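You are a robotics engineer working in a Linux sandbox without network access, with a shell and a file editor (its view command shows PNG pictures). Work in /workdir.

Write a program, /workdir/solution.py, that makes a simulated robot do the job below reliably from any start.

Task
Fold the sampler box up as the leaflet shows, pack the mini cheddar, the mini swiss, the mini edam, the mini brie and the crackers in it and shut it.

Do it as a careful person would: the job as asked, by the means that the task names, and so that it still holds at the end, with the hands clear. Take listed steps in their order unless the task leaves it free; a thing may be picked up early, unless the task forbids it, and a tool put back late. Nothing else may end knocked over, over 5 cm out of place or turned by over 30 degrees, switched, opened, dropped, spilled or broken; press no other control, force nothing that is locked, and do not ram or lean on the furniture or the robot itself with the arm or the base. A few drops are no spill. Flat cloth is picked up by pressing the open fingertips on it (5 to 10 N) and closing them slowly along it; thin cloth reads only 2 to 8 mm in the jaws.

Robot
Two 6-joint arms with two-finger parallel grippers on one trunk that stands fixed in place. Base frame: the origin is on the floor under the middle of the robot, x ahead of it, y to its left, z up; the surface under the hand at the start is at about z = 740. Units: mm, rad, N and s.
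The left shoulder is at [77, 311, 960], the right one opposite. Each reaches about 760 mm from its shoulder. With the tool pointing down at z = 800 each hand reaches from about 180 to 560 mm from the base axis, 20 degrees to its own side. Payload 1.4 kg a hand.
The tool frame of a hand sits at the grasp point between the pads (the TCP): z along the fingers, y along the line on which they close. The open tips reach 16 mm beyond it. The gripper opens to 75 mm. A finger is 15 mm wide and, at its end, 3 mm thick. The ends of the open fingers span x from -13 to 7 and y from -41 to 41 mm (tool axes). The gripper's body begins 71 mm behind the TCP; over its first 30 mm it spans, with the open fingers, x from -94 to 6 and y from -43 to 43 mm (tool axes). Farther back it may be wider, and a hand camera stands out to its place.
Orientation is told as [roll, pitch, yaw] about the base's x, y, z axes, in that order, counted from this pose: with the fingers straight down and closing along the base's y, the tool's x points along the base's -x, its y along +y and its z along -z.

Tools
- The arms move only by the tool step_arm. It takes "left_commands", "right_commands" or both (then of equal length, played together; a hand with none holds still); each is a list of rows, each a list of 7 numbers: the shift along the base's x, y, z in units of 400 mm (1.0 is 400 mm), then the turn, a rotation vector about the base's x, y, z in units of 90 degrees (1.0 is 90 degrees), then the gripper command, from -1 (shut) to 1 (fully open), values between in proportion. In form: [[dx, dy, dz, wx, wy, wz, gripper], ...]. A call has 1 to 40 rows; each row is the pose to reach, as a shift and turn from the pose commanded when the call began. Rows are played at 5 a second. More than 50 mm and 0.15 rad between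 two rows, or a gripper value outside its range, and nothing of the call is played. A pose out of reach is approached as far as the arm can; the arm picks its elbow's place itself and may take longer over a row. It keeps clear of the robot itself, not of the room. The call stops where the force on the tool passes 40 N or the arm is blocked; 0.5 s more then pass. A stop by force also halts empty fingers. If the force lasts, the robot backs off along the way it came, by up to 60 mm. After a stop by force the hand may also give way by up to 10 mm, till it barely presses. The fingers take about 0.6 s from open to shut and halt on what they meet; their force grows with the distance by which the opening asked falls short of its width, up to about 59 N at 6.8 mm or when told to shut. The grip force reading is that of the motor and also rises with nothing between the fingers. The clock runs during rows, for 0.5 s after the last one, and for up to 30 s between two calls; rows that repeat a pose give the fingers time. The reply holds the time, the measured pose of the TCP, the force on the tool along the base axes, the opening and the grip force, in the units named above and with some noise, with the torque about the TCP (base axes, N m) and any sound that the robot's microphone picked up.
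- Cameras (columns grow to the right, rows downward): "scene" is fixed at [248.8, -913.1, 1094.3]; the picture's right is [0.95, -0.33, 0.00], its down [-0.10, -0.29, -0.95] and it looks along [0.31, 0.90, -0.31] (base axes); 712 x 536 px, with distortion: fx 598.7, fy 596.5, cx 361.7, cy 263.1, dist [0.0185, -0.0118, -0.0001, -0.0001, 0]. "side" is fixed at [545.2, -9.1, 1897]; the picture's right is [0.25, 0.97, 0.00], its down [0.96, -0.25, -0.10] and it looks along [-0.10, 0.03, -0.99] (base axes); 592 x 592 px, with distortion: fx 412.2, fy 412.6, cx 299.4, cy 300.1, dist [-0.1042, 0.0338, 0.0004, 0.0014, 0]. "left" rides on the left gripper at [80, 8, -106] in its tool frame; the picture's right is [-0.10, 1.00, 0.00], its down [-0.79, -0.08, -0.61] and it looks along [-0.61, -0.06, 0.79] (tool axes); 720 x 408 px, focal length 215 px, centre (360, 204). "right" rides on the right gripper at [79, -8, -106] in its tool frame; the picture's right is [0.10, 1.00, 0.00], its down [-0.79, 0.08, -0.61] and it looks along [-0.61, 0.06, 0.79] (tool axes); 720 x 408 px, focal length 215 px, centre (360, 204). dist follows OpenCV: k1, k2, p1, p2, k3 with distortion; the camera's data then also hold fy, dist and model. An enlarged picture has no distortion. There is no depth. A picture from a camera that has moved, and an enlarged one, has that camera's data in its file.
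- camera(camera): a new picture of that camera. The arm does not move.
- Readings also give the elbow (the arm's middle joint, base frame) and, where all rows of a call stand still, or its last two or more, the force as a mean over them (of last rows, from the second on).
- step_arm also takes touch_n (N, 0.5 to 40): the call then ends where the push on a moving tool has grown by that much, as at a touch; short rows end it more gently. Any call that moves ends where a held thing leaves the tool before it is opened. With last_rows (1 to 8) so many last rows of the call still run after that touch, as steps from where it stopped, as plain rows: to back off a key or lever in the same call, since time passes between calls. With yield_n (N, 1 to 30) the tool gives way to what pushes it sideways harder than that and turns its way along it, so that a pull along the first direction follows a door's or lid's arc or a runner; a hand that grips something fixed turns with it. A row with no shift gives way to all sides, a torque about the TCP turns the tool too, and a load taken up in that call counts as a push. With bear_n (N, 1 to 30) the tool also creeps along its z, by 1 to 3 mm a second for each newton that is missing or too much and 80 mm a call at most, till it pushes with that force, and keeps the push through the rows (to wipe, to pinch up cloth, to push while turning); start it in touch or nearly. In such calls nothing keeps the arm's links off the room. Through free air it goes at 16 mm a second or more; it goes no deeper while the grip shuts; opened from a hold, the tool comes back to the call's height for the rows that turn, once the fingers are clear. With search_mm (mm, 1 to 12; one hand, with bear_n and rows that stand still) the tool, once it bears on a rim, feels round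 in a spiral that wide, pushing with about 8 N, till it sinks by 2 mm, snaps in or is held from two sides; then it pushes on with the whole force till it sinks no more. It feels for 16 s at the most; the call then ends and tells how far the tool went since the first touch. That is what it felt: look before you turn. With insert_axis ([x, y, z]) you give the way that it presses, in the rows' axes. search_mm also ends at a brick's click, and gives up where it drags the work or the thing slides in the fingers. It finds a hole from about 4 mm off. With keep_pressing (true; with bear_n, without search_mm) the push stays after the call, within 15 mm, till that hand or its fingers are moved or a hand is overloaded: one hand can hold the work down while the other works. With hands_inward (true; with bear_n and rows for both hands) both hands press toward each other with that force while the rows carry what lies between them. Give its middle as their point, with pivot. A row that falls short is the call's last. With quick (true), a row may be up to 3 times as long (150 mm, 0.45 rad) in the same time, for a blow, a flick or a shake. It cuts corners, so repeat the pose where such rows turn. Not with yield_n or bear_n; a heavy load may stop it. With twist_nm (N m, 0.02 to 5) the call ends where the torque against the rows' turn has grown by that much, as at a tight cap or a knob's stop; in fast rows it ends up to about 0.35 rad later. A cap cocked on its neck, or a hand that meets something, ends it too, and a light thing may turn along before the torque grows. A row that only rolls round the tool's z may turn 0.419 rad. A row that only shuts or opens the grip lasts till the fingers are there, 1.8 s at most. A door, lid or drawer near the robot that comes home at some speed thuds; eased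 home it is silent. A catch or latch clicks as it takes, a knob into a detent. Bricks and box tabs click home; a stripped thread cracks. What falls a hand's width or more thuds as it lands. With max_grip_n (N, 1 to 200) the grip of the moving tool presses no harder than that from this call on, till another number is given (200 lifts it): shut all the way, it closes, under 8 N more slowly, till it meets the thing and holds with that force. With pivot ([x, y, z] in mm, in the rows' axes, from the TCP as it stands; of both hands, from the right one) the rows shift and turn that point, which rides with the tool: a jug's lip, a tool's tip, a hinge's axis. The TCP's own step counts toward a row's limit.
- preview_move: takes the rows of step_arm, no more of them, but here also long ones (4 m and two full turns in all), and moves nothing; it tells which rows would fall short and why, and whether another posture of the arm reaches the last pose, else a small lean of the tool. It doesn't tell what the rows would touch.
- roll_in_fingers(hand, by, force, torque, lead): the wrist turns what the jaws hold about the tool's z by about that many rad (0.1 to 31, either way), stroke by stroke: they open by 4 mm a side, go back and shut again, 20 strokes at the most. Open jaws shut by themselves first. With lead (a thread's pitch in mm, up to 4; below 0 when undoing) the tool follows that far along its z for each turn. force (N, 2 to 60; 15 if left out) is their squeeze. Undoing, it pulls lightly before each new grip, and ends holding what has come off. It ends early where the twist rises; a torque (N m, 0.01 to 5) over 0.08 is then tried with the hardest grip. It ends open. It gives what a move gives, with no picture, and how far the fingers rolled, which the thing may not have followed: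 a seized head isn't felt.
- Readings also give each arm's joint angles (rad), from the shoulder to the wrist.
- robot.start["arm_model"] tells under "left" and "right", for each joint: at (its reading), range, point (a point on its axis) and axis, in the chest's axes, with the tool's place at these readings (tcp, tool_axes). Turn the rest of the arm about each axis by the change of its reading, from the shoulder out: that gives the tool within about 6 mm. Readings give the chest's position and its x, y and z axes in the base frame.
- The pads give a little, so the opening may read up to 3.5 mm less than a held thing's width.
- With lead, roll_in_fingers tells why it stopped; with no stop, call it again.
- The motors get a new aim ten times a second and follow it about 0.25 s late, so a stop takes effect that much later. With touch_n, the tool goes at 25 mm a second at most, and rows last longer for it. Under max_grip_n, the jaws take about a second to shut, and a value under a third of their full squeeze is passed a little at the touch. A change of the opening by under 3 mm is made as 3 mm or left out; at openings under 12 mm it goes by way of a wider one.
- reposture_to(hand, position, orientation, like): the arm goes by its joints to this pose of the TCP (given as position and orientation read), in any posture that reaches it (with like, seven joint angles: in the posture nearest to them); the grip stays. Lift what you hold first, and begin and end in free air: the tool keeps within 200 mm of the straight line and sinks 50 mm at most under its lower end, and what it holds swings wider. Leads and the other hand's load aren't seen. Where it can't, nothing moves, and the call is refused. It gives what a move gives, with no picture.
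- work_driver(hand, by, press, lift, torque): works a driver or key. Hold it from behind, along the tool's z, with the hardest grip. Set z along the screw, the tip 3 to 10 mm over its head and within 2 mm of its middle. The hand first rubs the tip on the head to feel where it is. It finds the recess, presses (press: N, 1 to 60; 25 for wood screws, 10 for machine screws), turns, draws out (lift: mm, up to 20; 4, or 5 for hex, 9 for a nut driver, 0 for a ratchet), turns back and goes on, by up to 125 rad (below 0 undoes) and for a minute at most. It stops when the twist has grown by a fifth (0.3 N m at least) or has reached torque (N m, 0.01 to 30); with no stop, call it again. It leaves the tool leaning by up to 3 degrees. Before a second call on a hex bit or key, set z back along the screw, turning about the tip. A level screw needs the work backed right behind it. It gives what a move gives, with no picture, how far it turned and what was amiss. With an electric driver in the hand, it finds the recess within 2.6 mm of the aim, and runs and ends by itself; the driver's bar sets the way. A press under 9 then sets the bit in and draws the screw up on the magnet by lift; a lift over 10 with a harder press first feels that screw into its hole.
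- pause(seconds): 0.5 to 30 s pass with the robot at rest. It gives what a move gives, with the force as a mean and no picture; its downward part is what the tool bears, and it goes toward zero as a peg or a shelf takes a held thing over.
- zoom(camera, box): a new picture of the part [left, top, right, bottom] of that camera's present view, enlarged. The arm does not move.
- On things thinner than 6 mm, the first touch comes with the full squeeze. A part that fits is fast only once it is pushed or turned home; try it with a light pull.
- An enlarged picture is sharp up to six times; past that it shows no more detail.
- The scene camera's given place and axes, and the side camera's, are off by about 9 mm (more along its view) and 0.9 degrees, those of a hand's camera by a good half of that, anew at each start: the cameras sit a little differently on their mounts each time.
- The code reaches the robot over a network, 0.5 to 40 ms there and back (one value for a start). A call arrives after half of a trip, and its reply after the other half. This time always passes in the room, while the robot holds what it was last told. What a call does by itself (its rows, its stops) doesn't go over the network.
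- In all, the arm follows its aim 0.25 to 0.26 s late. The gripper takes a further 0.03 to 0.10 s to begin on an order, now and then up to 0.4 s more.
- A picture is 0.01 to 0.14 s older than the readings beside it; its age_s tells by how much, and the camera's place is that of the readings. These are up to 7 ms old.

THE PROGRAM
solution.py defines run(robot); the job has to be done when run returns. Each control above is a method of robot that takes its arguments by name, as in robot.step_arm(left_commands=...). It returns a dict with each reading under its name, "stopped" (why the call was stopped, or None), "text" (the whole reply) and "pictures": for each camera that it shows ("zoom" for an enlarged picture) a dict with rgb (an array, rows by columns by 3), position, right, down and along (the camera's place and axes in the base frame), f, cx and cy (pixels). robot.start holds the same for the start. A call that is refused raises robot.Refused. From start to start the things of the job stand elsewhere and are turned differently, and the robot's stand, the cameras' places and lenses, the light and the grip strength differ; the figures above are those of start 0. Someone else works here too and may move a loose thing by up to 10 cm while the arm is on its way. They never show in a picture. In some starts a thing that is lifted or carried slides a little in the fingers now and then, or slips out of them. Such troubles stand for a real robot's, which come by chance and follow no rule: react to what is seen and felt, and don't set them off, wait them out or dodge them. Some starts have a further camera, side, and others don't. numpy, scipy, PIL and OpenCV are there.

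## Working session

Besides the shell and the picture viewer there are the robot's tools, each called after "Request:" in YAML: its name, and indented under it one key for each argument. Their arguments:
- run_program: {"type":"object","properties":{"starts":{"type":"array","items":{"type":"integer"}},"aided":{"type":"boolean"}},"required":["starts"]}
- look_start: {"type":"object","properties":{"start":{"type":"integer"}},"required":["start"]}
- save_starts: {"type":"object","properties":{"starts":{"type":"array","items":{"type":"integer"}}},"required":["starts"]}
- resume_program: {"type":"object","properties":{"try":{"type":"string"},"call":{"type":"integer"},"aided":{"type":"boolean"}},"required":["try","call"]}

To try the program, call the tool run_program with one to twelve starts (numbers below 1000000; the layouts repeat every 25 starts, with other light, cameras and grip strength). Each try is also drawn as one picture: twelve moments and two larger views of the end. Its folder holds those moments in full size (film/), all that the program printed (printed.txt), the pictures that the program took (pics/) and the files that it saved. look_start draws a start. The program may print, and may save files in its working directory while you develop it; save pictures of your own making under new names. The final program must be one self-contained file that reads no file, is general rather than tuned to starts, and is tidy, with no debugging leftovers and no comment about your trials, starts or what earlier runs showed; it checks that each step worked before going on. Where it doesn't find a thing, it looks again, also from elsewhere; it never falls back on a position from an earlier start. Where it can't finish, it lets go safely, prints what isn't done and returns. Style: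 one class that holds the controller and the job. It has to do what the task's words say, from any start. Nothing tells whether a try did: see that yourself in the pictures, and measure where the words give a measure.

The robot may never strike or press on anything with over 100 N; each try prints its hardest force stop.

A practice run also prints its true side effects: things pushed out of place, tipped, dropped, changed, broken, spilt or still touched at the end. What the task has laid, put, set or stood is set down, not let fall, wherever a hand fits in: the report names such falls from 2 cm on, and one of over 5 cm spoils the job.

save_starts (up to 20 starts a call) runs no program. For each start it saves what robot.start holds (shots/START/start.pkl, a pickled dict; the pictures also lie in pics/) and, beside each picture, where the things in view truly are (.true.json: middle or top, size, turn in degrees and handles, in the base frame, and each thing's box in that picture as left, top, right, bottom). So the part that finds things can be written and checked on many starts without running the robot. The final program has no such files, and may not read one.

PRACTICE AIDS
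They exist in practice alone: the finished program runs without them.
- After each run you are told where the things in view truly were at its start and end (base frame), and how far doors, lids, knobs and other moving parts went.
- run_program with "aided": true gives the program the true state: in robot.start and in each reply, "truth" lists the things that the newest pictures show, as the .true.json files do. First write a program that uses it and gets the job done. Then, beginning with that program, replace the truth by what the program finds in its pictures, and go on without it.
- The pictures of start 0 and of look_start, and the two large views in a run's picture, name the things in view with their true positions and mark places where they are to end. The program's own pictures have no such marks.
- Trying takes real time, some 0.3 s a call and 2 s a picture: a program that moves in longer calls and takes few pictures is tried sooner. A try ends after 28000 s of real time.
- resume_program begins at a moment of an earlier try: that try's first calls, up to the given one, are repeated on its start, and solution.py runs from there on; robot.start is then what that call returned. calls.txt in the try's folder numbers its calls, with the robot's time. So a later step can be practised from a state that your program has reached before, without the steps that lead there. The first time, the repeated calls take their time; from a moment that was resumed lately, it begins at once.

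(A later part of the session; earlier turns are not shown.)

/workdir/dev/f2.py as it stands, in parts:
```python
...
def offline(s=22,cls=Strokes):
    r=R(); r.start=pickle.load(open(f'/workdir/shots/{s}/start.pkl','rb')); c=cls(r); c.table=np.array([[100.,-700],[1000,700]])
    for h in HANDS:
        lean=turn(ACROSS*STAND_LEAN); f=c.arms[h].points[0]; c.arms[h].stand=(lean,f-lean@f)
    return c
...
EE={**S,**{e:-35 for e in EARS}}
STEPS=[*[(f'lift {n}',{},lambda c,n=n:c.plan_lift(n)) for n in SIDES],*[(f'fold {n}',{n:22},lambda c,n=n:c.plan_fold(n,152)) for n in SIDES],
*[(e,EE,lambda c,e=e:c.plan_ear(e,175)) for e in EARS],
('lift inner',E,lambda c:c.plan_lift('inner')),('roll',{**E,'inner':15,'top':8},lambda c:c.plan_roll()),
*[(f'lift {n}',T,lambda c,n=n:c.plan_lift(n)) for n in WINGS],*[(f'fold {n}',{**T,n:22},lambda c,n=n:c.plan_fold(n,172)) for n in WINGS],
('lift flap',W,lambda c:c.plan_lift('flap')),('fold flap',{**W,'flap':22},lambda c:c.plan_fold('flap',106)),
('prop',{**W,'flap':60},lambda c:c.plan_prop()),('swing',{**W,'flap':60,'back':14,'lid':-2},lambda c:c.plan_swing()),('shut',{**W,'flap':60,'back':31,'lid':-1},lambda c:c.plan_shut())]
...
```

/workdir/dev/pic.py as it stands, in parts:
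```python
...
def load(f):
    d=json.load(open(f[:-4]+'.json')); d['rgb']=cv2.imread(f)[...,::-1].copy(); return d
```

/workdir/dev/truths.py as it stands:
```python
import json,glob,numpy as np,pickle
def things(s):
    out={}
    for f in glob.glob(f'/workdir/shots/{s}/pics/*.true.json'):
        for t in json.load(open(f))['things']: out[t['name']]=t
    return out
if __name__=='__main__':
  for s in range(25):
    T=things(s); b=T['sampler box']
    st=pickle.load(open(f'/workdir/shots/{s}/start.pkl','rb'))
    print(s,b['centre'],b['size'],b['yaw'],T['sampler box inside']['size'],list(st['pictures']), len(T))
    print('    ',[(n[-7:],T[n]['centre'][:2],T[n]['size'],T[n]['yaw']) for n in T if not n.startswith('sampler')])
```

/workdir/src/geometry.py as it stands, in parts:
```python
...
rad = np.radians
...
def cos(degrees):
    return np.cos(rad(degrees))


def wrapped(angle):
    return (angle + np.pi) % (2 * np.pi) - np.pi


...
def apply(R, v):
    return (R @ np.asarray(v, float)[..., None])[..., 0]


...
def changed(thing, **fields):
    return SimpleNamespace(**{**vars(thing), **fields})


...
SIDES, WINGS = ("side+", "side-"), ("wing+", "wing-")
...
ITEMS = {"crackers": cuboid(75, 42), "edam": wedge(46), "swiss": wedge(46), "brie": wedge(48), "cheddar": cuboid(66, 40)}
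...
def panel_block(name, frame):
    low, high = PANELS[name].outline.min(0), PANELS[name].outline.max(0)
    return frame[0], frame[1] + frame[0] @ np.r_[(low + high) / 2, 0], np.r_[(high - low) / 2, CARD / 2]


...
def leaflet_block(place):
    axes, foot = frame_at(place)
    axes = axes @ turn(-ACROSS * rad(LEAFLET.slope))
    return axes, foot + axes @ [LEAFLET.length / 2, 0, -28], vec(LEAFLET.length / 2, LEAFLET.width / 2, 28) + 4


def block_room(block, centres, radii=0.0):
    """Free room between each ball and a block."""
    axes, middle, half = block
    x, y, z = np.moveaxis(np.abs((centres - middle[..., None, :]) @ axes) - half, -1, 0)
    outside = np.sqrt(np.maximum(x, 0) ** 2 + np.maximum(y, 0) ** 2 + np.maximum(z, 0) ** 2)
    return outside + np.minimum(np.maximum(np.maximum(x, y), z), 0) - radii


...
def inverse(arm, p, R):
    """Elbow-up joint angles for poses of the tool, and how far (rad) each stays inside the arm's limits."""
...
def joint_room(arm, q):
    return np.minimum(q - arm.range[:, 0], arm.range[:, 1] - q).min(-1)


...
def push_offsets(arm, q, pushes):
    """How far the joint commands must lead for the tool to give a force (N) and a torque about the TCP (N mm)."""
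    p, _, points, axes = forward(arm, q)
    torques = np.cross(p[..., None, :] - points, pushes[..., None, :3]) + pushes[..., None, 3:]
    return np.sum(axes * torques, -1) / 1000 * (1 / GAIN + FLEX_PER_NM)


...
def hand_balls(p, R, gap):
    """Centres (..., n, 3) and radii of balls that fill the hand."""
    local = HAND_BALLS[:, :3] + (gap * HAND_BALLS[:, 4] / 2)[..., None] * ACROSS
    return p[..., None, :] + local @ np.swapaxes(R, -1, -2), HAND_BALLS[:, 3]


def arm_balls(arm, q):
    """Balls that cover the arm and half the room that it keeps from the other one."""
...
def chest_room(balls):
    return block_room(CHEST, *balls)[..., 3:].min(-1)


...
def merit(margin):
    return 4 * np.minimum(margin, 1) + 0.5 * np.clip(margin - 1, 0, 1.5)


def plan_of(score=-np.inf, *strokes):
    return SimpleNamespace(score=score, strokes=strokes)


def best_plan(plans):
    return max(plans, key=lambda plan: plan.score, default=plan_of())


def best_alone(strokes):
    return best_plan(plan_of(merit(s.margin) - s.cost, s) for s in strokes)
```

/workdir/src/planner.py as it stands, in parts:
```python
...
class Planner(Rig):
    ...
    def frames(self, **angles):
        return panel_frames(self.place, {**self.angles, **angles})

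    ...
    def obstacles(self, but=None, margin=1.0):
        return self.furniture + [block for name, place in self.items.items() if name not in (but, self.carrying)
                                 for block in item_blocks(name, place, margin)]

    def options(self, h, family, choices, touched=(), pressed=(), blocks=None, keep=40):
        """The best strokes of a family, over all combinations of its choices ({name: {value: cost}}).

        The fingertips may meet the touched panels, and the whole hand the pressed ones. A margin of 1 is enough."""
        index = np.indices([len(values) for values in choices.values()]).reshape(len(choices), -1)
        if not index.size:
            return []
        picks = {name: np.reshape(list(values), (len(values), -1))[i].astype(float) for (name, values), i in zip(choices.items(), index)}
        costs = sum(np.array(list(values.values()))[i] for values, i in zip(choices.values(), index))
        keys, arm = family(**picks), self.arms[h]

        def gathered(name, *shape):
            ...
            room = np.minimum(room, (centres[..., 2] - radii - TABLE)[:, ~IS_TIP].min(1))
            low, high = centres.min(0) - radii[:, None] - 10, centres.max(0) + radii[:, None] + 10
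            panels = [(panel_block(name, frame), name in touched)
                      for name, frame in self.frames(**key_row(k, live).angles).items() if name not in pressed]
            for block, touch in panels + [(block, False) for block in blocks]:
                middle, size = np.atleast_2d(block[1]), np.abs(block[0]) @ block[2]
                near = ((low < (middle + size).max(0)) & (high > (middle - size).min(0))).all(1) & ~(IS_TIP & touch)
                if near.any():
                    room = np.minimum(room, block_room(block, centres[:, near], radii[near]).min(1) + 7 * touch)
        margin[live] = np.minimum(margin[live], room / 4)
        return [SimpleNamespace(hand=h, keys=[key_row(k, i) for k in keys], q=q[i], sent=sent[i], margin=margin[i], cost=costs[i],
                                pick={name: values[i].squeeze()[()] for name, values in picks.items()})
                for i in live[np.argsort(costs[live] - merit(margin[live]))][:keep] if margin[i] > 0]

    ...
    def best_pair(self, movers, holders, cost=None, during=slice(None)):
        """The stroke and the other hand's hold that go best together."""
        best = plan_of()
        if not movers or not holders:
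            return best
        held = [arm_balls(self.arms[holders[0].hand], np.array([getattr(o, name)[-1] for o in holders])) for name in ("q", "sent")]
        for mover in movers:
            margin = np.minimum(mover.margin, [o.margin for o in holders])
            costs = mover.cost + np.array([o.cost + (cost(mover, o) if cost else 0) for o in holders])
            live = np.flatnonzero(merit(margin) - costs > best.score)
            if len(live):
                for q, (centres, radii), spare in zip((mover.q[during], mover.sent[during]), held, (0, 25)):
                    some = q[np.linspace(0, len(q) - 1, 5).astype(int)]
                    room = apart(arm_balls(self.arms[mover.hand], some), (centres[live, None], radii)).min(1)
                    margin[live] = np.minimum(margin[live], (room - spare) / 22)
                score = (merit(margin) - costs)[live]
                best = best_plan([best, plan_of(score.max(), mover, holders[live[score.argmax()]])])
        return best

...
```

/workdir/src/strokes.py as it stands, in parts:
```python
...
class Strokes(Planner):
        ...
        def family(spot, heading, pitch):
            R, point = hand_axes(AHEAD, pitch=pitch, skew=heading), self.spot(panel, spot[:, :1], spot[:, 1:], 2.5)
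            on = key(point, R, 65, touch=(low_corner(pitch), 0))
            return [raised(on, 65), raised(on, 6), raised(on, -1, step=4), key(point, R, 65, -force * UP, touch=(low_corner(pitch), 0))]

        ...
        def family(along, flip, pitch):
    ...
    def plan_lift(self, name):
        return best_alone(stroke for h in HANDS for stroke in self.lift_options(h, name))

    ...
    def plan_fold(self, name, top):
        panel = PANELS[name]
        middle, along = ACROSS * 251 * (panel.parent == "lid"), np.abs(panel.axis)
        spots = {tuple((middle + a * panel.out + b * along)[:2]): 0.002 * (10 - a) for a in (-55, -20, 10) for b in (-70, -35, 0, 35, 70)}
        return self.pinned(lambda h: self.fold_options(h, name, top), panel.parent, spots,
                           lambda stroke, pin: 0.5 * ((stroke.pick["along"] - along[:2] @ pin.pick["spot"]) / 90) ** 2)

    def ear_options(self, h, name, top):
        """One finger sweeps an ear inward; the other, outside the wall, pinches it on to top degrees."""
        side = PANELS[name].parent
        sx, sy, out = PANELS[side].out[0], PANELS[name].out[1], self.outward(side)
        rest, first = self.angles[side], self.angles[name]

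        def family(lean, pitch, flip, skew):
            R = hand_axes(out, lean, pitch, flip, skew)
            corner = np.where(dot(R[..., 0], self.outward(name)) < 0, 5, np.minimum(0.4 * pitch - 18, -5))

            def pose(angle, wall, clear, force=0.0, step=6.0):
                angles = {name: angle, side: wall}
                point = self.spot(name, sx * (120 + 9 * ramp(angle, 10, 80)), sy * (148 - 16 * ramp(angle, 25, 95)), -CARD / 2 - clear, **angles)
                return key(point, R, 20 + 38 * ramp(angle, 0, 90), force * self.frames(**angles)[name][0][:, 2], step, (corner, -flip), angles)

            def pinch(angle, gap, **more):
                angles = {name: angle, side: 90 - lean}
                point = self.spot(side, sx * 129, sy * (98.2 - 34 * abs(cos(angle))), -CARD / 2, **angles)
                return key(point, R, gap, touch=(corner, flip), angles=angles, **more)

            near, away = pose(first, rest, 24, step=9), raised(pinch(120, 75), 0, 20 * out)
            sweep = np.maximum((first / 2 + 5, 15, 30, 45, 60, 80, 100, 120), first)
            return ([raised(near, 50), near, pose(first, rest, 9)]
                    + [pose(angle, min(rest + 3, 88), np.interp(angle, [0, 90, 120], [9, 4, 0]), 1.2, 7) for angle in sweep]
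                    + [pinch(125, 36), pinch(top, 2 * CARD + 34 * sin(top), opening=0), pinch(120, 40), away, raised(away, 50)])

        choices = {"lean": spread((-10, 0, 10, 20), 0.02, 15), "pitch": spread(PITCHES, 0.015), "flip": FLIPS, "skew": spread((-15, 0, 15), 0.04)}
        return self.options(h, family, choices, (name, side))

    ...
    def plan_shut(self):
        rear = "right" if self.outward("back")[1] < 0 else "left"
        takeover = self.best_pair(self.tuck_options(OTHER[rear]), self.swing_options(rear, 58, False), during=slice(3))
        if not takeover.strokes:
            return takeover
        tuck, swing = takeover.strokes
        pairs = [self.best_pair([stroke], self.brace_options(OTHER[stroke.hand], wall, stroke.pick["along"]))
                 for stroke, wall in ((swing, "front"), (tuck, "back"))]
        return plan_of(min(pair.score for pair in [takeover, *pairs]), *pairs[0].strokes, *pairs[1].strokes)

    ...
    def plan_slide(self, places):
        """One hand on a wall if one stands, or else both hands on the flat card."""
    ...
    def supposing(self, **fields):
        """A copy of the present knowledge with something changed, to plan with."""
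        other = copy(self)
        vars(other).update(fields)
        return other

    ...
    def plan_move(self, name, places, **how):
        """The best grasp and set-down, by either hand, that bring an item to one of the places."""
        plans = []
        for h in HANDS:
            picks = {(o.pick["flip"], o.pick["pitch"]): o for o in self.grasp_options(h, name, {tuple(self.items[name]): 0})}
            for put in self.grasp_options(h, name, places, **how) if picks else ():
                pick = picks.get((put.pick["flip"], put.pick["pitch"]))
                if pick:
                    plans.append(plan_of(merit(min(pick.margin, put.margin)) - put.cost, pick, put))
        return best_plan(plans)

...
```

```bash
cd /workdir/dev; cat > why.py <<'E'
from f2 import *
def why(c,fn,n=2):
    def options(h,family,choices,touched=(),pressed=(),blocks=None,keep=40):
        index=np.indices([len(v) for v in choices.values()]).reshape(len(choices),-1)
        if not index.size: print('   no choices'); return []
        picks={name:np.reshape(list(v),(len(v),-1))[i].astype(float) for (name,v),i in zip(choices.items(),index)}
        keys=family(**picks); arm=c.arms[h]; N=index.shape[1]
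        g=lambda name,*sh: np.stack([np.broadcast_to(getattr(k,name),(N,*sh)) for k in keys],1)
        R,gap=g('R',3,3),g('gap',1); p=g('tip',3)-apply(R,g('offset',3)); q,room=inverse(arm,p,R); sent=q+push_offsets(arm,q,g('push',6)); M={}
        ch=chest_room(arm_balls(arm,sent))
        for i,k in enumerate(keys):
            M[f'ik{i}']=room[:,i]/.12; M[f'sent{i}']=(joint_room(arm,sent[:,i])+.05)/.12; M[f'chest{i}']=ch[:,i]/22
            C,r=hand_balls(p[:,i],R[:,i],gap[:,i]); M[f'table{i}']=(C[...,2]-r-TABLE)[:,~IS_TIP].min(1)/4
            for name,f in c.frames(**k.angles).items():
                if name not in pressed:
                    d=block_room(panel_block(name,f),C,r); M[f'{name}@{i}']=(d[:,~IS_TIP].min(1)+7 if name in touched else d.min(1))/4
            for j,b in enumerate(c.obstacles() if blocks is None else blocks): M[f'block{j}@{i}']=block_room(b,C,r).min(1)/4
        names=list(M); A=np.array([M[k] for k in names]); m=A.min(0)
        for i in np.argsort(-m)[:n]:
            print('   ',h,*[f'{k}={np.round(v[i]).astype(int).squeeze()}' for k,v in picks.items()],'|',*[f'{names[j]}:{A[j,i]:.1f}' for j in np.argsort(A[:,i])[:4]])
        return []
    c.options=options; fn(c); del c.options
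if __name__=='__main__':
  c=offline()
  for e,h in (('front ear+','left'),('front ear-','left'),('back ear+','right'),('back ear-','right')):
    for x in (385,410,435):
        print(e,x); why(c.supposing(place=np.array([x,-20,np.pi]),angles={**Z,**EE}),lambda c:c.ear_options(h,e,175))
E
python why.py; grep -h "^ear" ../runs/04[6-9]*/printed.txt ../runs/05*/printed.txt| head
```

```text
front ear+ 385
    left lean=0 pitch=0 flip=1 skew=-15 | ik12:0.4 front ear+@3:0.4 chest1:0.4 chest0:0.5
    left lean=-10 pitch=30 flip=-1 skew=15 | front ear+@3:0.2 front ear+@2:0.3 chest1:0.4 chest0:0.4
front ear+ 410
    left lean=10 pitch=0 flip=-1 skew=15 | front ear+@6:0.6 chest1:0.6 chest0:0.6 front ear+@5:0.9
    left lean=10 pitch=-15 flip=-1 skew=15 | front ear+@6:0.6 chest0:0.8 chest1:0.8 front ear+@5:0.9
front ear+ 435
    left lean=10 pitch=30 flip=-1 skew=15 | front ear+@2:0.9 chest0:1.3 chest1:1.3 front ear+@4:1.6
    left lean=10 pitch=15 flip=-1 skew=15 | front ear+@2:0.9 front ear+@5:0.9 front ear+@6:1.1 front ear+@4:1.3
front ear- 385
    left lean=0 pitch=30 flip=1 skew=0 | front ear-@2:0.5 front ear-@3:0.5 front ear-@4:0.7 front ear-@1:1.0
    left lean=10 pitch=30 flip=1 skew=15 | front ear-@2:0.5 side-@12:0.5 side-@11:0.6 front ear-@3:0.7
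front ear- 410
    left lean=0 pitch=30 flip=1 skew=0 | front ear-@2:0.5 front ear-@3:0.5 front ear-@4:0.7 front ear-@1:1.0
    left lean=0 pitch=-15 flip=-1 skew=0 | front ear-@2:0.4 front ear-@3:0.6 front ear-@1:1.0 ik12:1.1
front ear- 435
    left lean=-10 pitch=-15 flip=-1 skew=0 | front ear-@1:0.2 front ear-@3:0.5 front ear-@4:0.8 ik12:1.1
    left lean=-10 pitch=30 flip=1 skew=-15 | front ear-@3:0.2 ik0:0.2 front ear-@2:0.3 front ear-@4:0.6
back ear+ 385
    right lean=0 pitch=0 flip=-1 skew=15 | back ear+@3:0.4 chest1:0.4 chest0:0.5 back ear+@2:0.8
    right lean=-10 pitch=-15 flip=-1 skew=0 | back ear+@1:0.2 ik12:0.4 back ear+@3:0.5 chest0:0.6
back ear+ 410
    right lean=10 pitch=0 flip=1 skew=-15 | back ear+@6:0.6 chest1:0.6 chest0:0.6 back ear+@5:0.9
    right lean=10 pitch=-15 flip=1 skew=-15 | back ear+@6:0.6 chest1:0.8 chest0:0.8 back ear+@5:0.9
back ear+ 435
    right lean=10 pitch=30 flip=1 skew=-15 | back ear+@2:0.9 chest1:1.3 chest0:1.3 back ear+@4:1.6
    right lean=10 pitch=15 flip=1 skew=-15 | back ear+@2:0.9 back ear+@5:0.9 back ear+@6:1.1 back ear+@4:1.3
back ear- 385
    right lean=0 pitch=30 flip=-1 skew=0 | back ear-@2:0.5 back ear-@3:0.5 back ear-@4:0.7 back ear-@1:1.0
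    right lean=10 pitch=30 flip=-1 skew=-15 | back ear-@2:0.5 side-@12:0.5 side-@11:0.6 back ear-@3:0.7
back ear- 410
    right lean=0 pitch=30 flip=-1 skew=0 | back ear-@2:0.5 back ear-@3:0.5 back ear-@4:0.7 back ear-@1:1.0
    right lean=0 pitch=0 flip=1 skew=0 | back ear-@3:0.5 back ear-@2:0.7 ik0:0.7 back ear-@4:1.1
back ear- 435
    right lean=-10 pitch=-15 flip=1 skew=15 | back ear-@3:0.3 ik0:0.6 back ear-@2:0.9 back ear-@12:1.2
    right lean=-10 pitch=-15 flip=1 skew=0 | back ear-@1:0.2 back ear-@3:0.5 back ear-@4:0.8 back ear-@2:1.1
ear bear+ 1.9 right 1.0 {lean: 0, pitch: 0, flip: -1, skew: 15} left 4.9 {spot: (0, -20), heading: 24, pitch: 30}
ear bear+ -0.2 left 0.3 {lean: 0, pitch: 30, flip: -1, skew: 0} right 2.3 {spot: (-50, 115), heading: 0, pitch: -15}
ear bear- 1.1 right 0.4 {lean: 10, pitch: -15, flip: 1, skew: 0} left 3.3 {spot: (50, 115), heading: 336, pitch: 15}
ear fear+ 0.6 left 0.5 {lean: 0, pitch: 15, flip: -1, skew: 0} right 1.2 {spot: (-50, -20), heading: 192, pitch: 30}
ear fear- 1.0 left 0.5 {lean: 0, pitch: 30, flip: 1, skew: 0} right 1.5 {spot: (50, -115), heading: 288, pitch: 30}
```

```bash
cd /workdir/src; python - <<'E'
s=open('geometry.py').read()
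s=s.replace('''def plan_of(score=-np.inf, *strokes):
    return SimpleNamespace(score=score, strokes=strokes)
''','''def plan_of(strokes=(), margin=-np.inf, cost=0.0):
    """Strokes that go together; a margin of 1 is enough."""
    return SimpleNamespace(strokes=strokes, margin=margin, score=merit(margin) - cost)
''').replace("plan_of(merit(s.margin) - s.cost, s) for","plan_of([s], s.margin, s.cost) for")
open('geometry.py','w').write(s)
s=open('planner.py').read()
s=s.replace('''                score = (merit(margin) - costs)[live]
                best = best_plan([best, plan_of(score.max(), mover, holders[live[score.argmax()]])])
''','''                i = live[(merit(margin) - costs)[live].argmax()]
                best = best_plan([best, plan_of([mover, holders[i]], margin[i], costs[i])])
''').replace("blocks=None, keep=40):","blocks=None, keep=40, leeway=7):").replace("+ 7 * touch)","+ leeway * touch)").replace(" A margin of 1 is enough.","")
open('planner.py','w').write(s)
s=open('strokes.py').read()
s=s.replace("return self.options(h, family, choices, (name, side))","return self.options(h, family, choices, (name, side), leeway=9)")
s=s.replace("return plan_of(min(pair.score for pair in [takeover, *pairs]), *pairs[0].strokes, *pairs[1].strokes)","return changed(min(takeover, *pairs, key=lambda pair: pair.score), strokes=[*pairs[0].strokes, *pairs[1].strokes])")
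s=s.replace("plan_of(merit(min(pick.margin, put.margin)) - put.cost, pick, put)","plan_of([pick, put], min(pick.margin, put.margin), put.cost)")
open('strokes.py','w').write(s)
E
cd ../dev; cat > f3.py <<'E'
from f2 import *
from truths import things
F=pickle.load(open('furn.pkl','rb'))
def world(s,cls=Strokes):
    c=offline(s,cls); T=things(s); b=T['sampler box']; c.place=np.array([*b['centre'][:2],rad(b['yaw'])]); c.table=np.array(F[s][0]); c.furniture=[leaflet_block(np.ravel(F[s][1:]))]
    c.items={n.split()[-1]:np.r_[t['centre'][:2],rad(t['yaw'])] for n,t in T.items() if n.split()[-1] in ITEMS and 'goal' not in n}
    return c
fm=lambda p: f'{p.score:.1f}/{p.margin:.1f}' if p.score>0 else '-'
if __name__=='__main__':
  for s in range(25):
    c=world(s); out=[]
    for n in SIDES:
        d=c.supposing(items={})
        goal=np.array([400,10*-np.sign(np.cos(c.place[2])),c.place[2]+wrapped(np.pi*(np.cos(c.place[2])<0)-c.place[2])])
        out+=[n,fm(d.plan_lift(n)),fm(d.supposing(angles={**Z,n:22}).plan_fold(n,152)),'shift',fm(d.supposing(angles={**Z,n:82}).plan_slide(np.linspace(c.place,goal,4)))]
    print(s,np.round(c.place[:2]),round(np.degrees(c.place[2])),*out,'drag',fm(d.plan_slide(np.linspace(c.place,goal,4))),flush=True)
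  c=offline(); ys=(-50,-10,30,70,110)
  for name,ang,f in STEPS[4:8]:
    print(name,*[f'\n {x} '+' '.join(fm(f(c.supposing(place=np.array([x,y,np.pi]),angles={**Z,**ang}))) for y in ys) for x in (380,400,420,440)])
E
export OMP_NUM_THREADS=1 OPENBLAS_NUM_THREADS=1; python f3.py
```

```text
0 [439.  -1.] 148 side+ 4.7/2.6 3.7/2.7 shift 4.8/2.6 side- 4.3/3.9 3.4/2.2 shift 4.3/2.3 drag 4.6/3.3
1 [494. 104.] 171 side+ 3.8/3.2 3.4/2.3 shift 4.8/2.8 side- - - shift - drag 4.8/4.0
2 [425. 175.] 171 side+ 4.2/1.5 3.5/1.3 shift 4.8/2.8 side- 4.2/1.4 1.9/0.8 shift 0.3/0.2 drag 4.8/3.7
3 [441. -62.] -166 side+ 4.2/1.5 3.5/1.3 shift 4.8/2.8 side- 3.8/3.0 2.4/2.6 shift - drag 4.8/2.8
4 [392.  36.] 165 side+ 4.0/1.1 3.3/1.0 shift 4.7/2.4 side- 4.2/3.9 2.9/1.9 shift 4.4/2.3 drag 4.8/2.9
5 [438.  59.] -171 side+ 4.5/2.2 3.2/1.9 shift 4.8/2.8 side- 4.1/2.2 2.5/2.5 shift 4.0/2.8 drag 4.8/4.2
6 [442. 147.] 154 side+ 4.5/1.9 3.9/2.5 shift 4.8/2.8 side- 3.8/3.0 2.5/2.1 shift - drag 4.8/3.1
7 [474.  11.] 174 side+ 4.2/2.4 3.2/1.5 shift 4.8/2.8 side- - - shift - drag 4.8/2.6
8 [376.  71.] 155 side+ 4.0/1.2 3.2/1.2 shift 4.1/2.3 side- 4.4/2.0 3.4/1.8 shift 4.4/2.3 drag 4.6/3.0
9 [490.  57.] -171 side+ 4.2/2.6 3.2/2.4 shift 4.8/2.8 side- - - shift - drag 4.8/3.2
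10 [407. 151.] -179 side+ 4.0/1.3 3.0/1.2 shift 4.8/2.8 side- 4.7/2.7 2.9/1.5 shift 4.0/2.4 drag 4.8/5.0
11 [418.   6.] -168 side+ 4.4/1.9 3.2/1.2 shift 4.8/2.8 side- 4.2/3.5 2.8/1.9 shift 4.0/2.8 drag 4.8/3.3
12 [369. 131.] -165 side+ 4.0/1.2 2.2/1.6 shift 4.6/2.3 side- 4.8/3.0 3.0/1.0 shift 4.0/2.8 drag 4.8/4.3
13 [457.   6.] 156 side+ 4.7/2.5 3.7/1.7 shift 4.8/2.8 side- 4.2/2.8 3.0/2.1 shift 4.3/2.3 drag 4.8/3.3
14 [462.  -8.] 165 side+ 4.3/3.0 3.5/1.8 shift 4.8/2.8 side- 3.8/3.0 2.4/2.6 shift 3.8/1.2 drag 4.8/3.4
15 [321.  64.] 156 side+ - 1.7/1.0 shift - side- 4.8/2.7 3.4/1.6 shift 4.3/2.3 drag 4.4/2.6
16 [472.  34.] 167 side+ 4.2/2.6 3.5/1.6 shift 4.8/2.8 side- 0.5/0.4 1.4/1.3 shift - drag 4.8/3.8
17 [493. -59.] 2 side+ - - shift - side- 3.8/3.0 3.1/2.6 shift 4.8/2.8 drag 4.8/2.9
18 [457. 105.] 176 side+ 4.3/1.7 3.3/1.9 shift 4.8/2.8 side- - - shift - drag 4.8/4.3
19 [506.   1.] 157 side+ 4.3/3.1 3.5/1.3 shift 4.8/2.8 side- 3.7/2.4 2.0/1.0 shift - drag 4.6/3.1
20 [465. 153.] 154 side+ 4.2/1.5 3.5/1.7 shift 4.8/2.8 side- 3.6/2.1 2.1/1.0 shift - drag 4.8/3.0
21 [453.  47.] -167 side+ 4.5/2.3 3.4/2.3 shift 4.8/2.8 side- 3.8/3.3 2.5/1.5 shift 4.0/2.8 drag 4.8/3.8
22 [417. -21.] 174 side+ 4.0/1.1 2.9/2.0 shift 4.8/2.8 side- 4.2/2.5 2.5/2.3 shift 4.3/2.3 drag 4.8/3.7
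23 [467.  56.] 160 side+ 4.3/2.8 3.6/2.1 shift 4.8/2.8 side- 3.8/3.0 2.4/2.7 shift - drag 4.8/3.9
24 [364. -15.] -162 side+ 4.0/1.0 2.9/1.0 shift 4.6/2.1 side- 4.7/3.0 3.3/1.6 shift 4.0/2.8 drag 4.8/3.3
front ear+ 
 380 - - - 0.2/0.6 0.2/0.6 
 400 1.7/0.8 1.7/0.8 1.9/0.9 2.0/0.9 2.0/0.9 
 420 2.3/1.0 2.3/0.9 2.5/1.0 3.0/1.0 3.0/1.0 
 440 2.6/0.9 2.6/0.9 2.9/0.9 3.0/1.1 3.0/1.1
front ear- 
 380 2.6/1.0 2.6/1.0 3.3/1.0 3.3/1.0 3.3/1.0 
 400 3.0/1.0 3.0/1.0 3.3/1.0 3.3/1.0 3.3/1.0 
 420 1.6/0.8 2.2/0.7 3.0/1.0 3.0/1.0 2.9/0.9 
 440 1.6/0.6 2.0/0.7 2.0/0.7 1.8/0.7 1.8/0.7
back ear+ 
 380 - - - - - 
 400 1.9/0.8 1.7/0.8 1.7/0.8 1.4/0.8 1.4/0.8 
 420 2.7/0.9 2.3/1.0 2.3/1.0 2.3/1.0 2.3/1.0 
 440 3.0/1.1 2.6/0.9 2.4/0.9 2.4/0.9 2.4/0.9
back ear- 
 380 3.3/1.0 2.6/1.0 2.6/1.0 2.6/1.0 2.6/1.0 
 400 3.3/1.0 3.0/1.0 2.9/1.0 2.6/1.0 1.5/0.8 
 420 3.0/1.0 2.8/0.9 1.8/0.7 1.5/0.8 0.8/0.6 
 440 1.8/0.7 1.8/0.7 1.8/0.7 1.1/0.6 0.3/0.6
```

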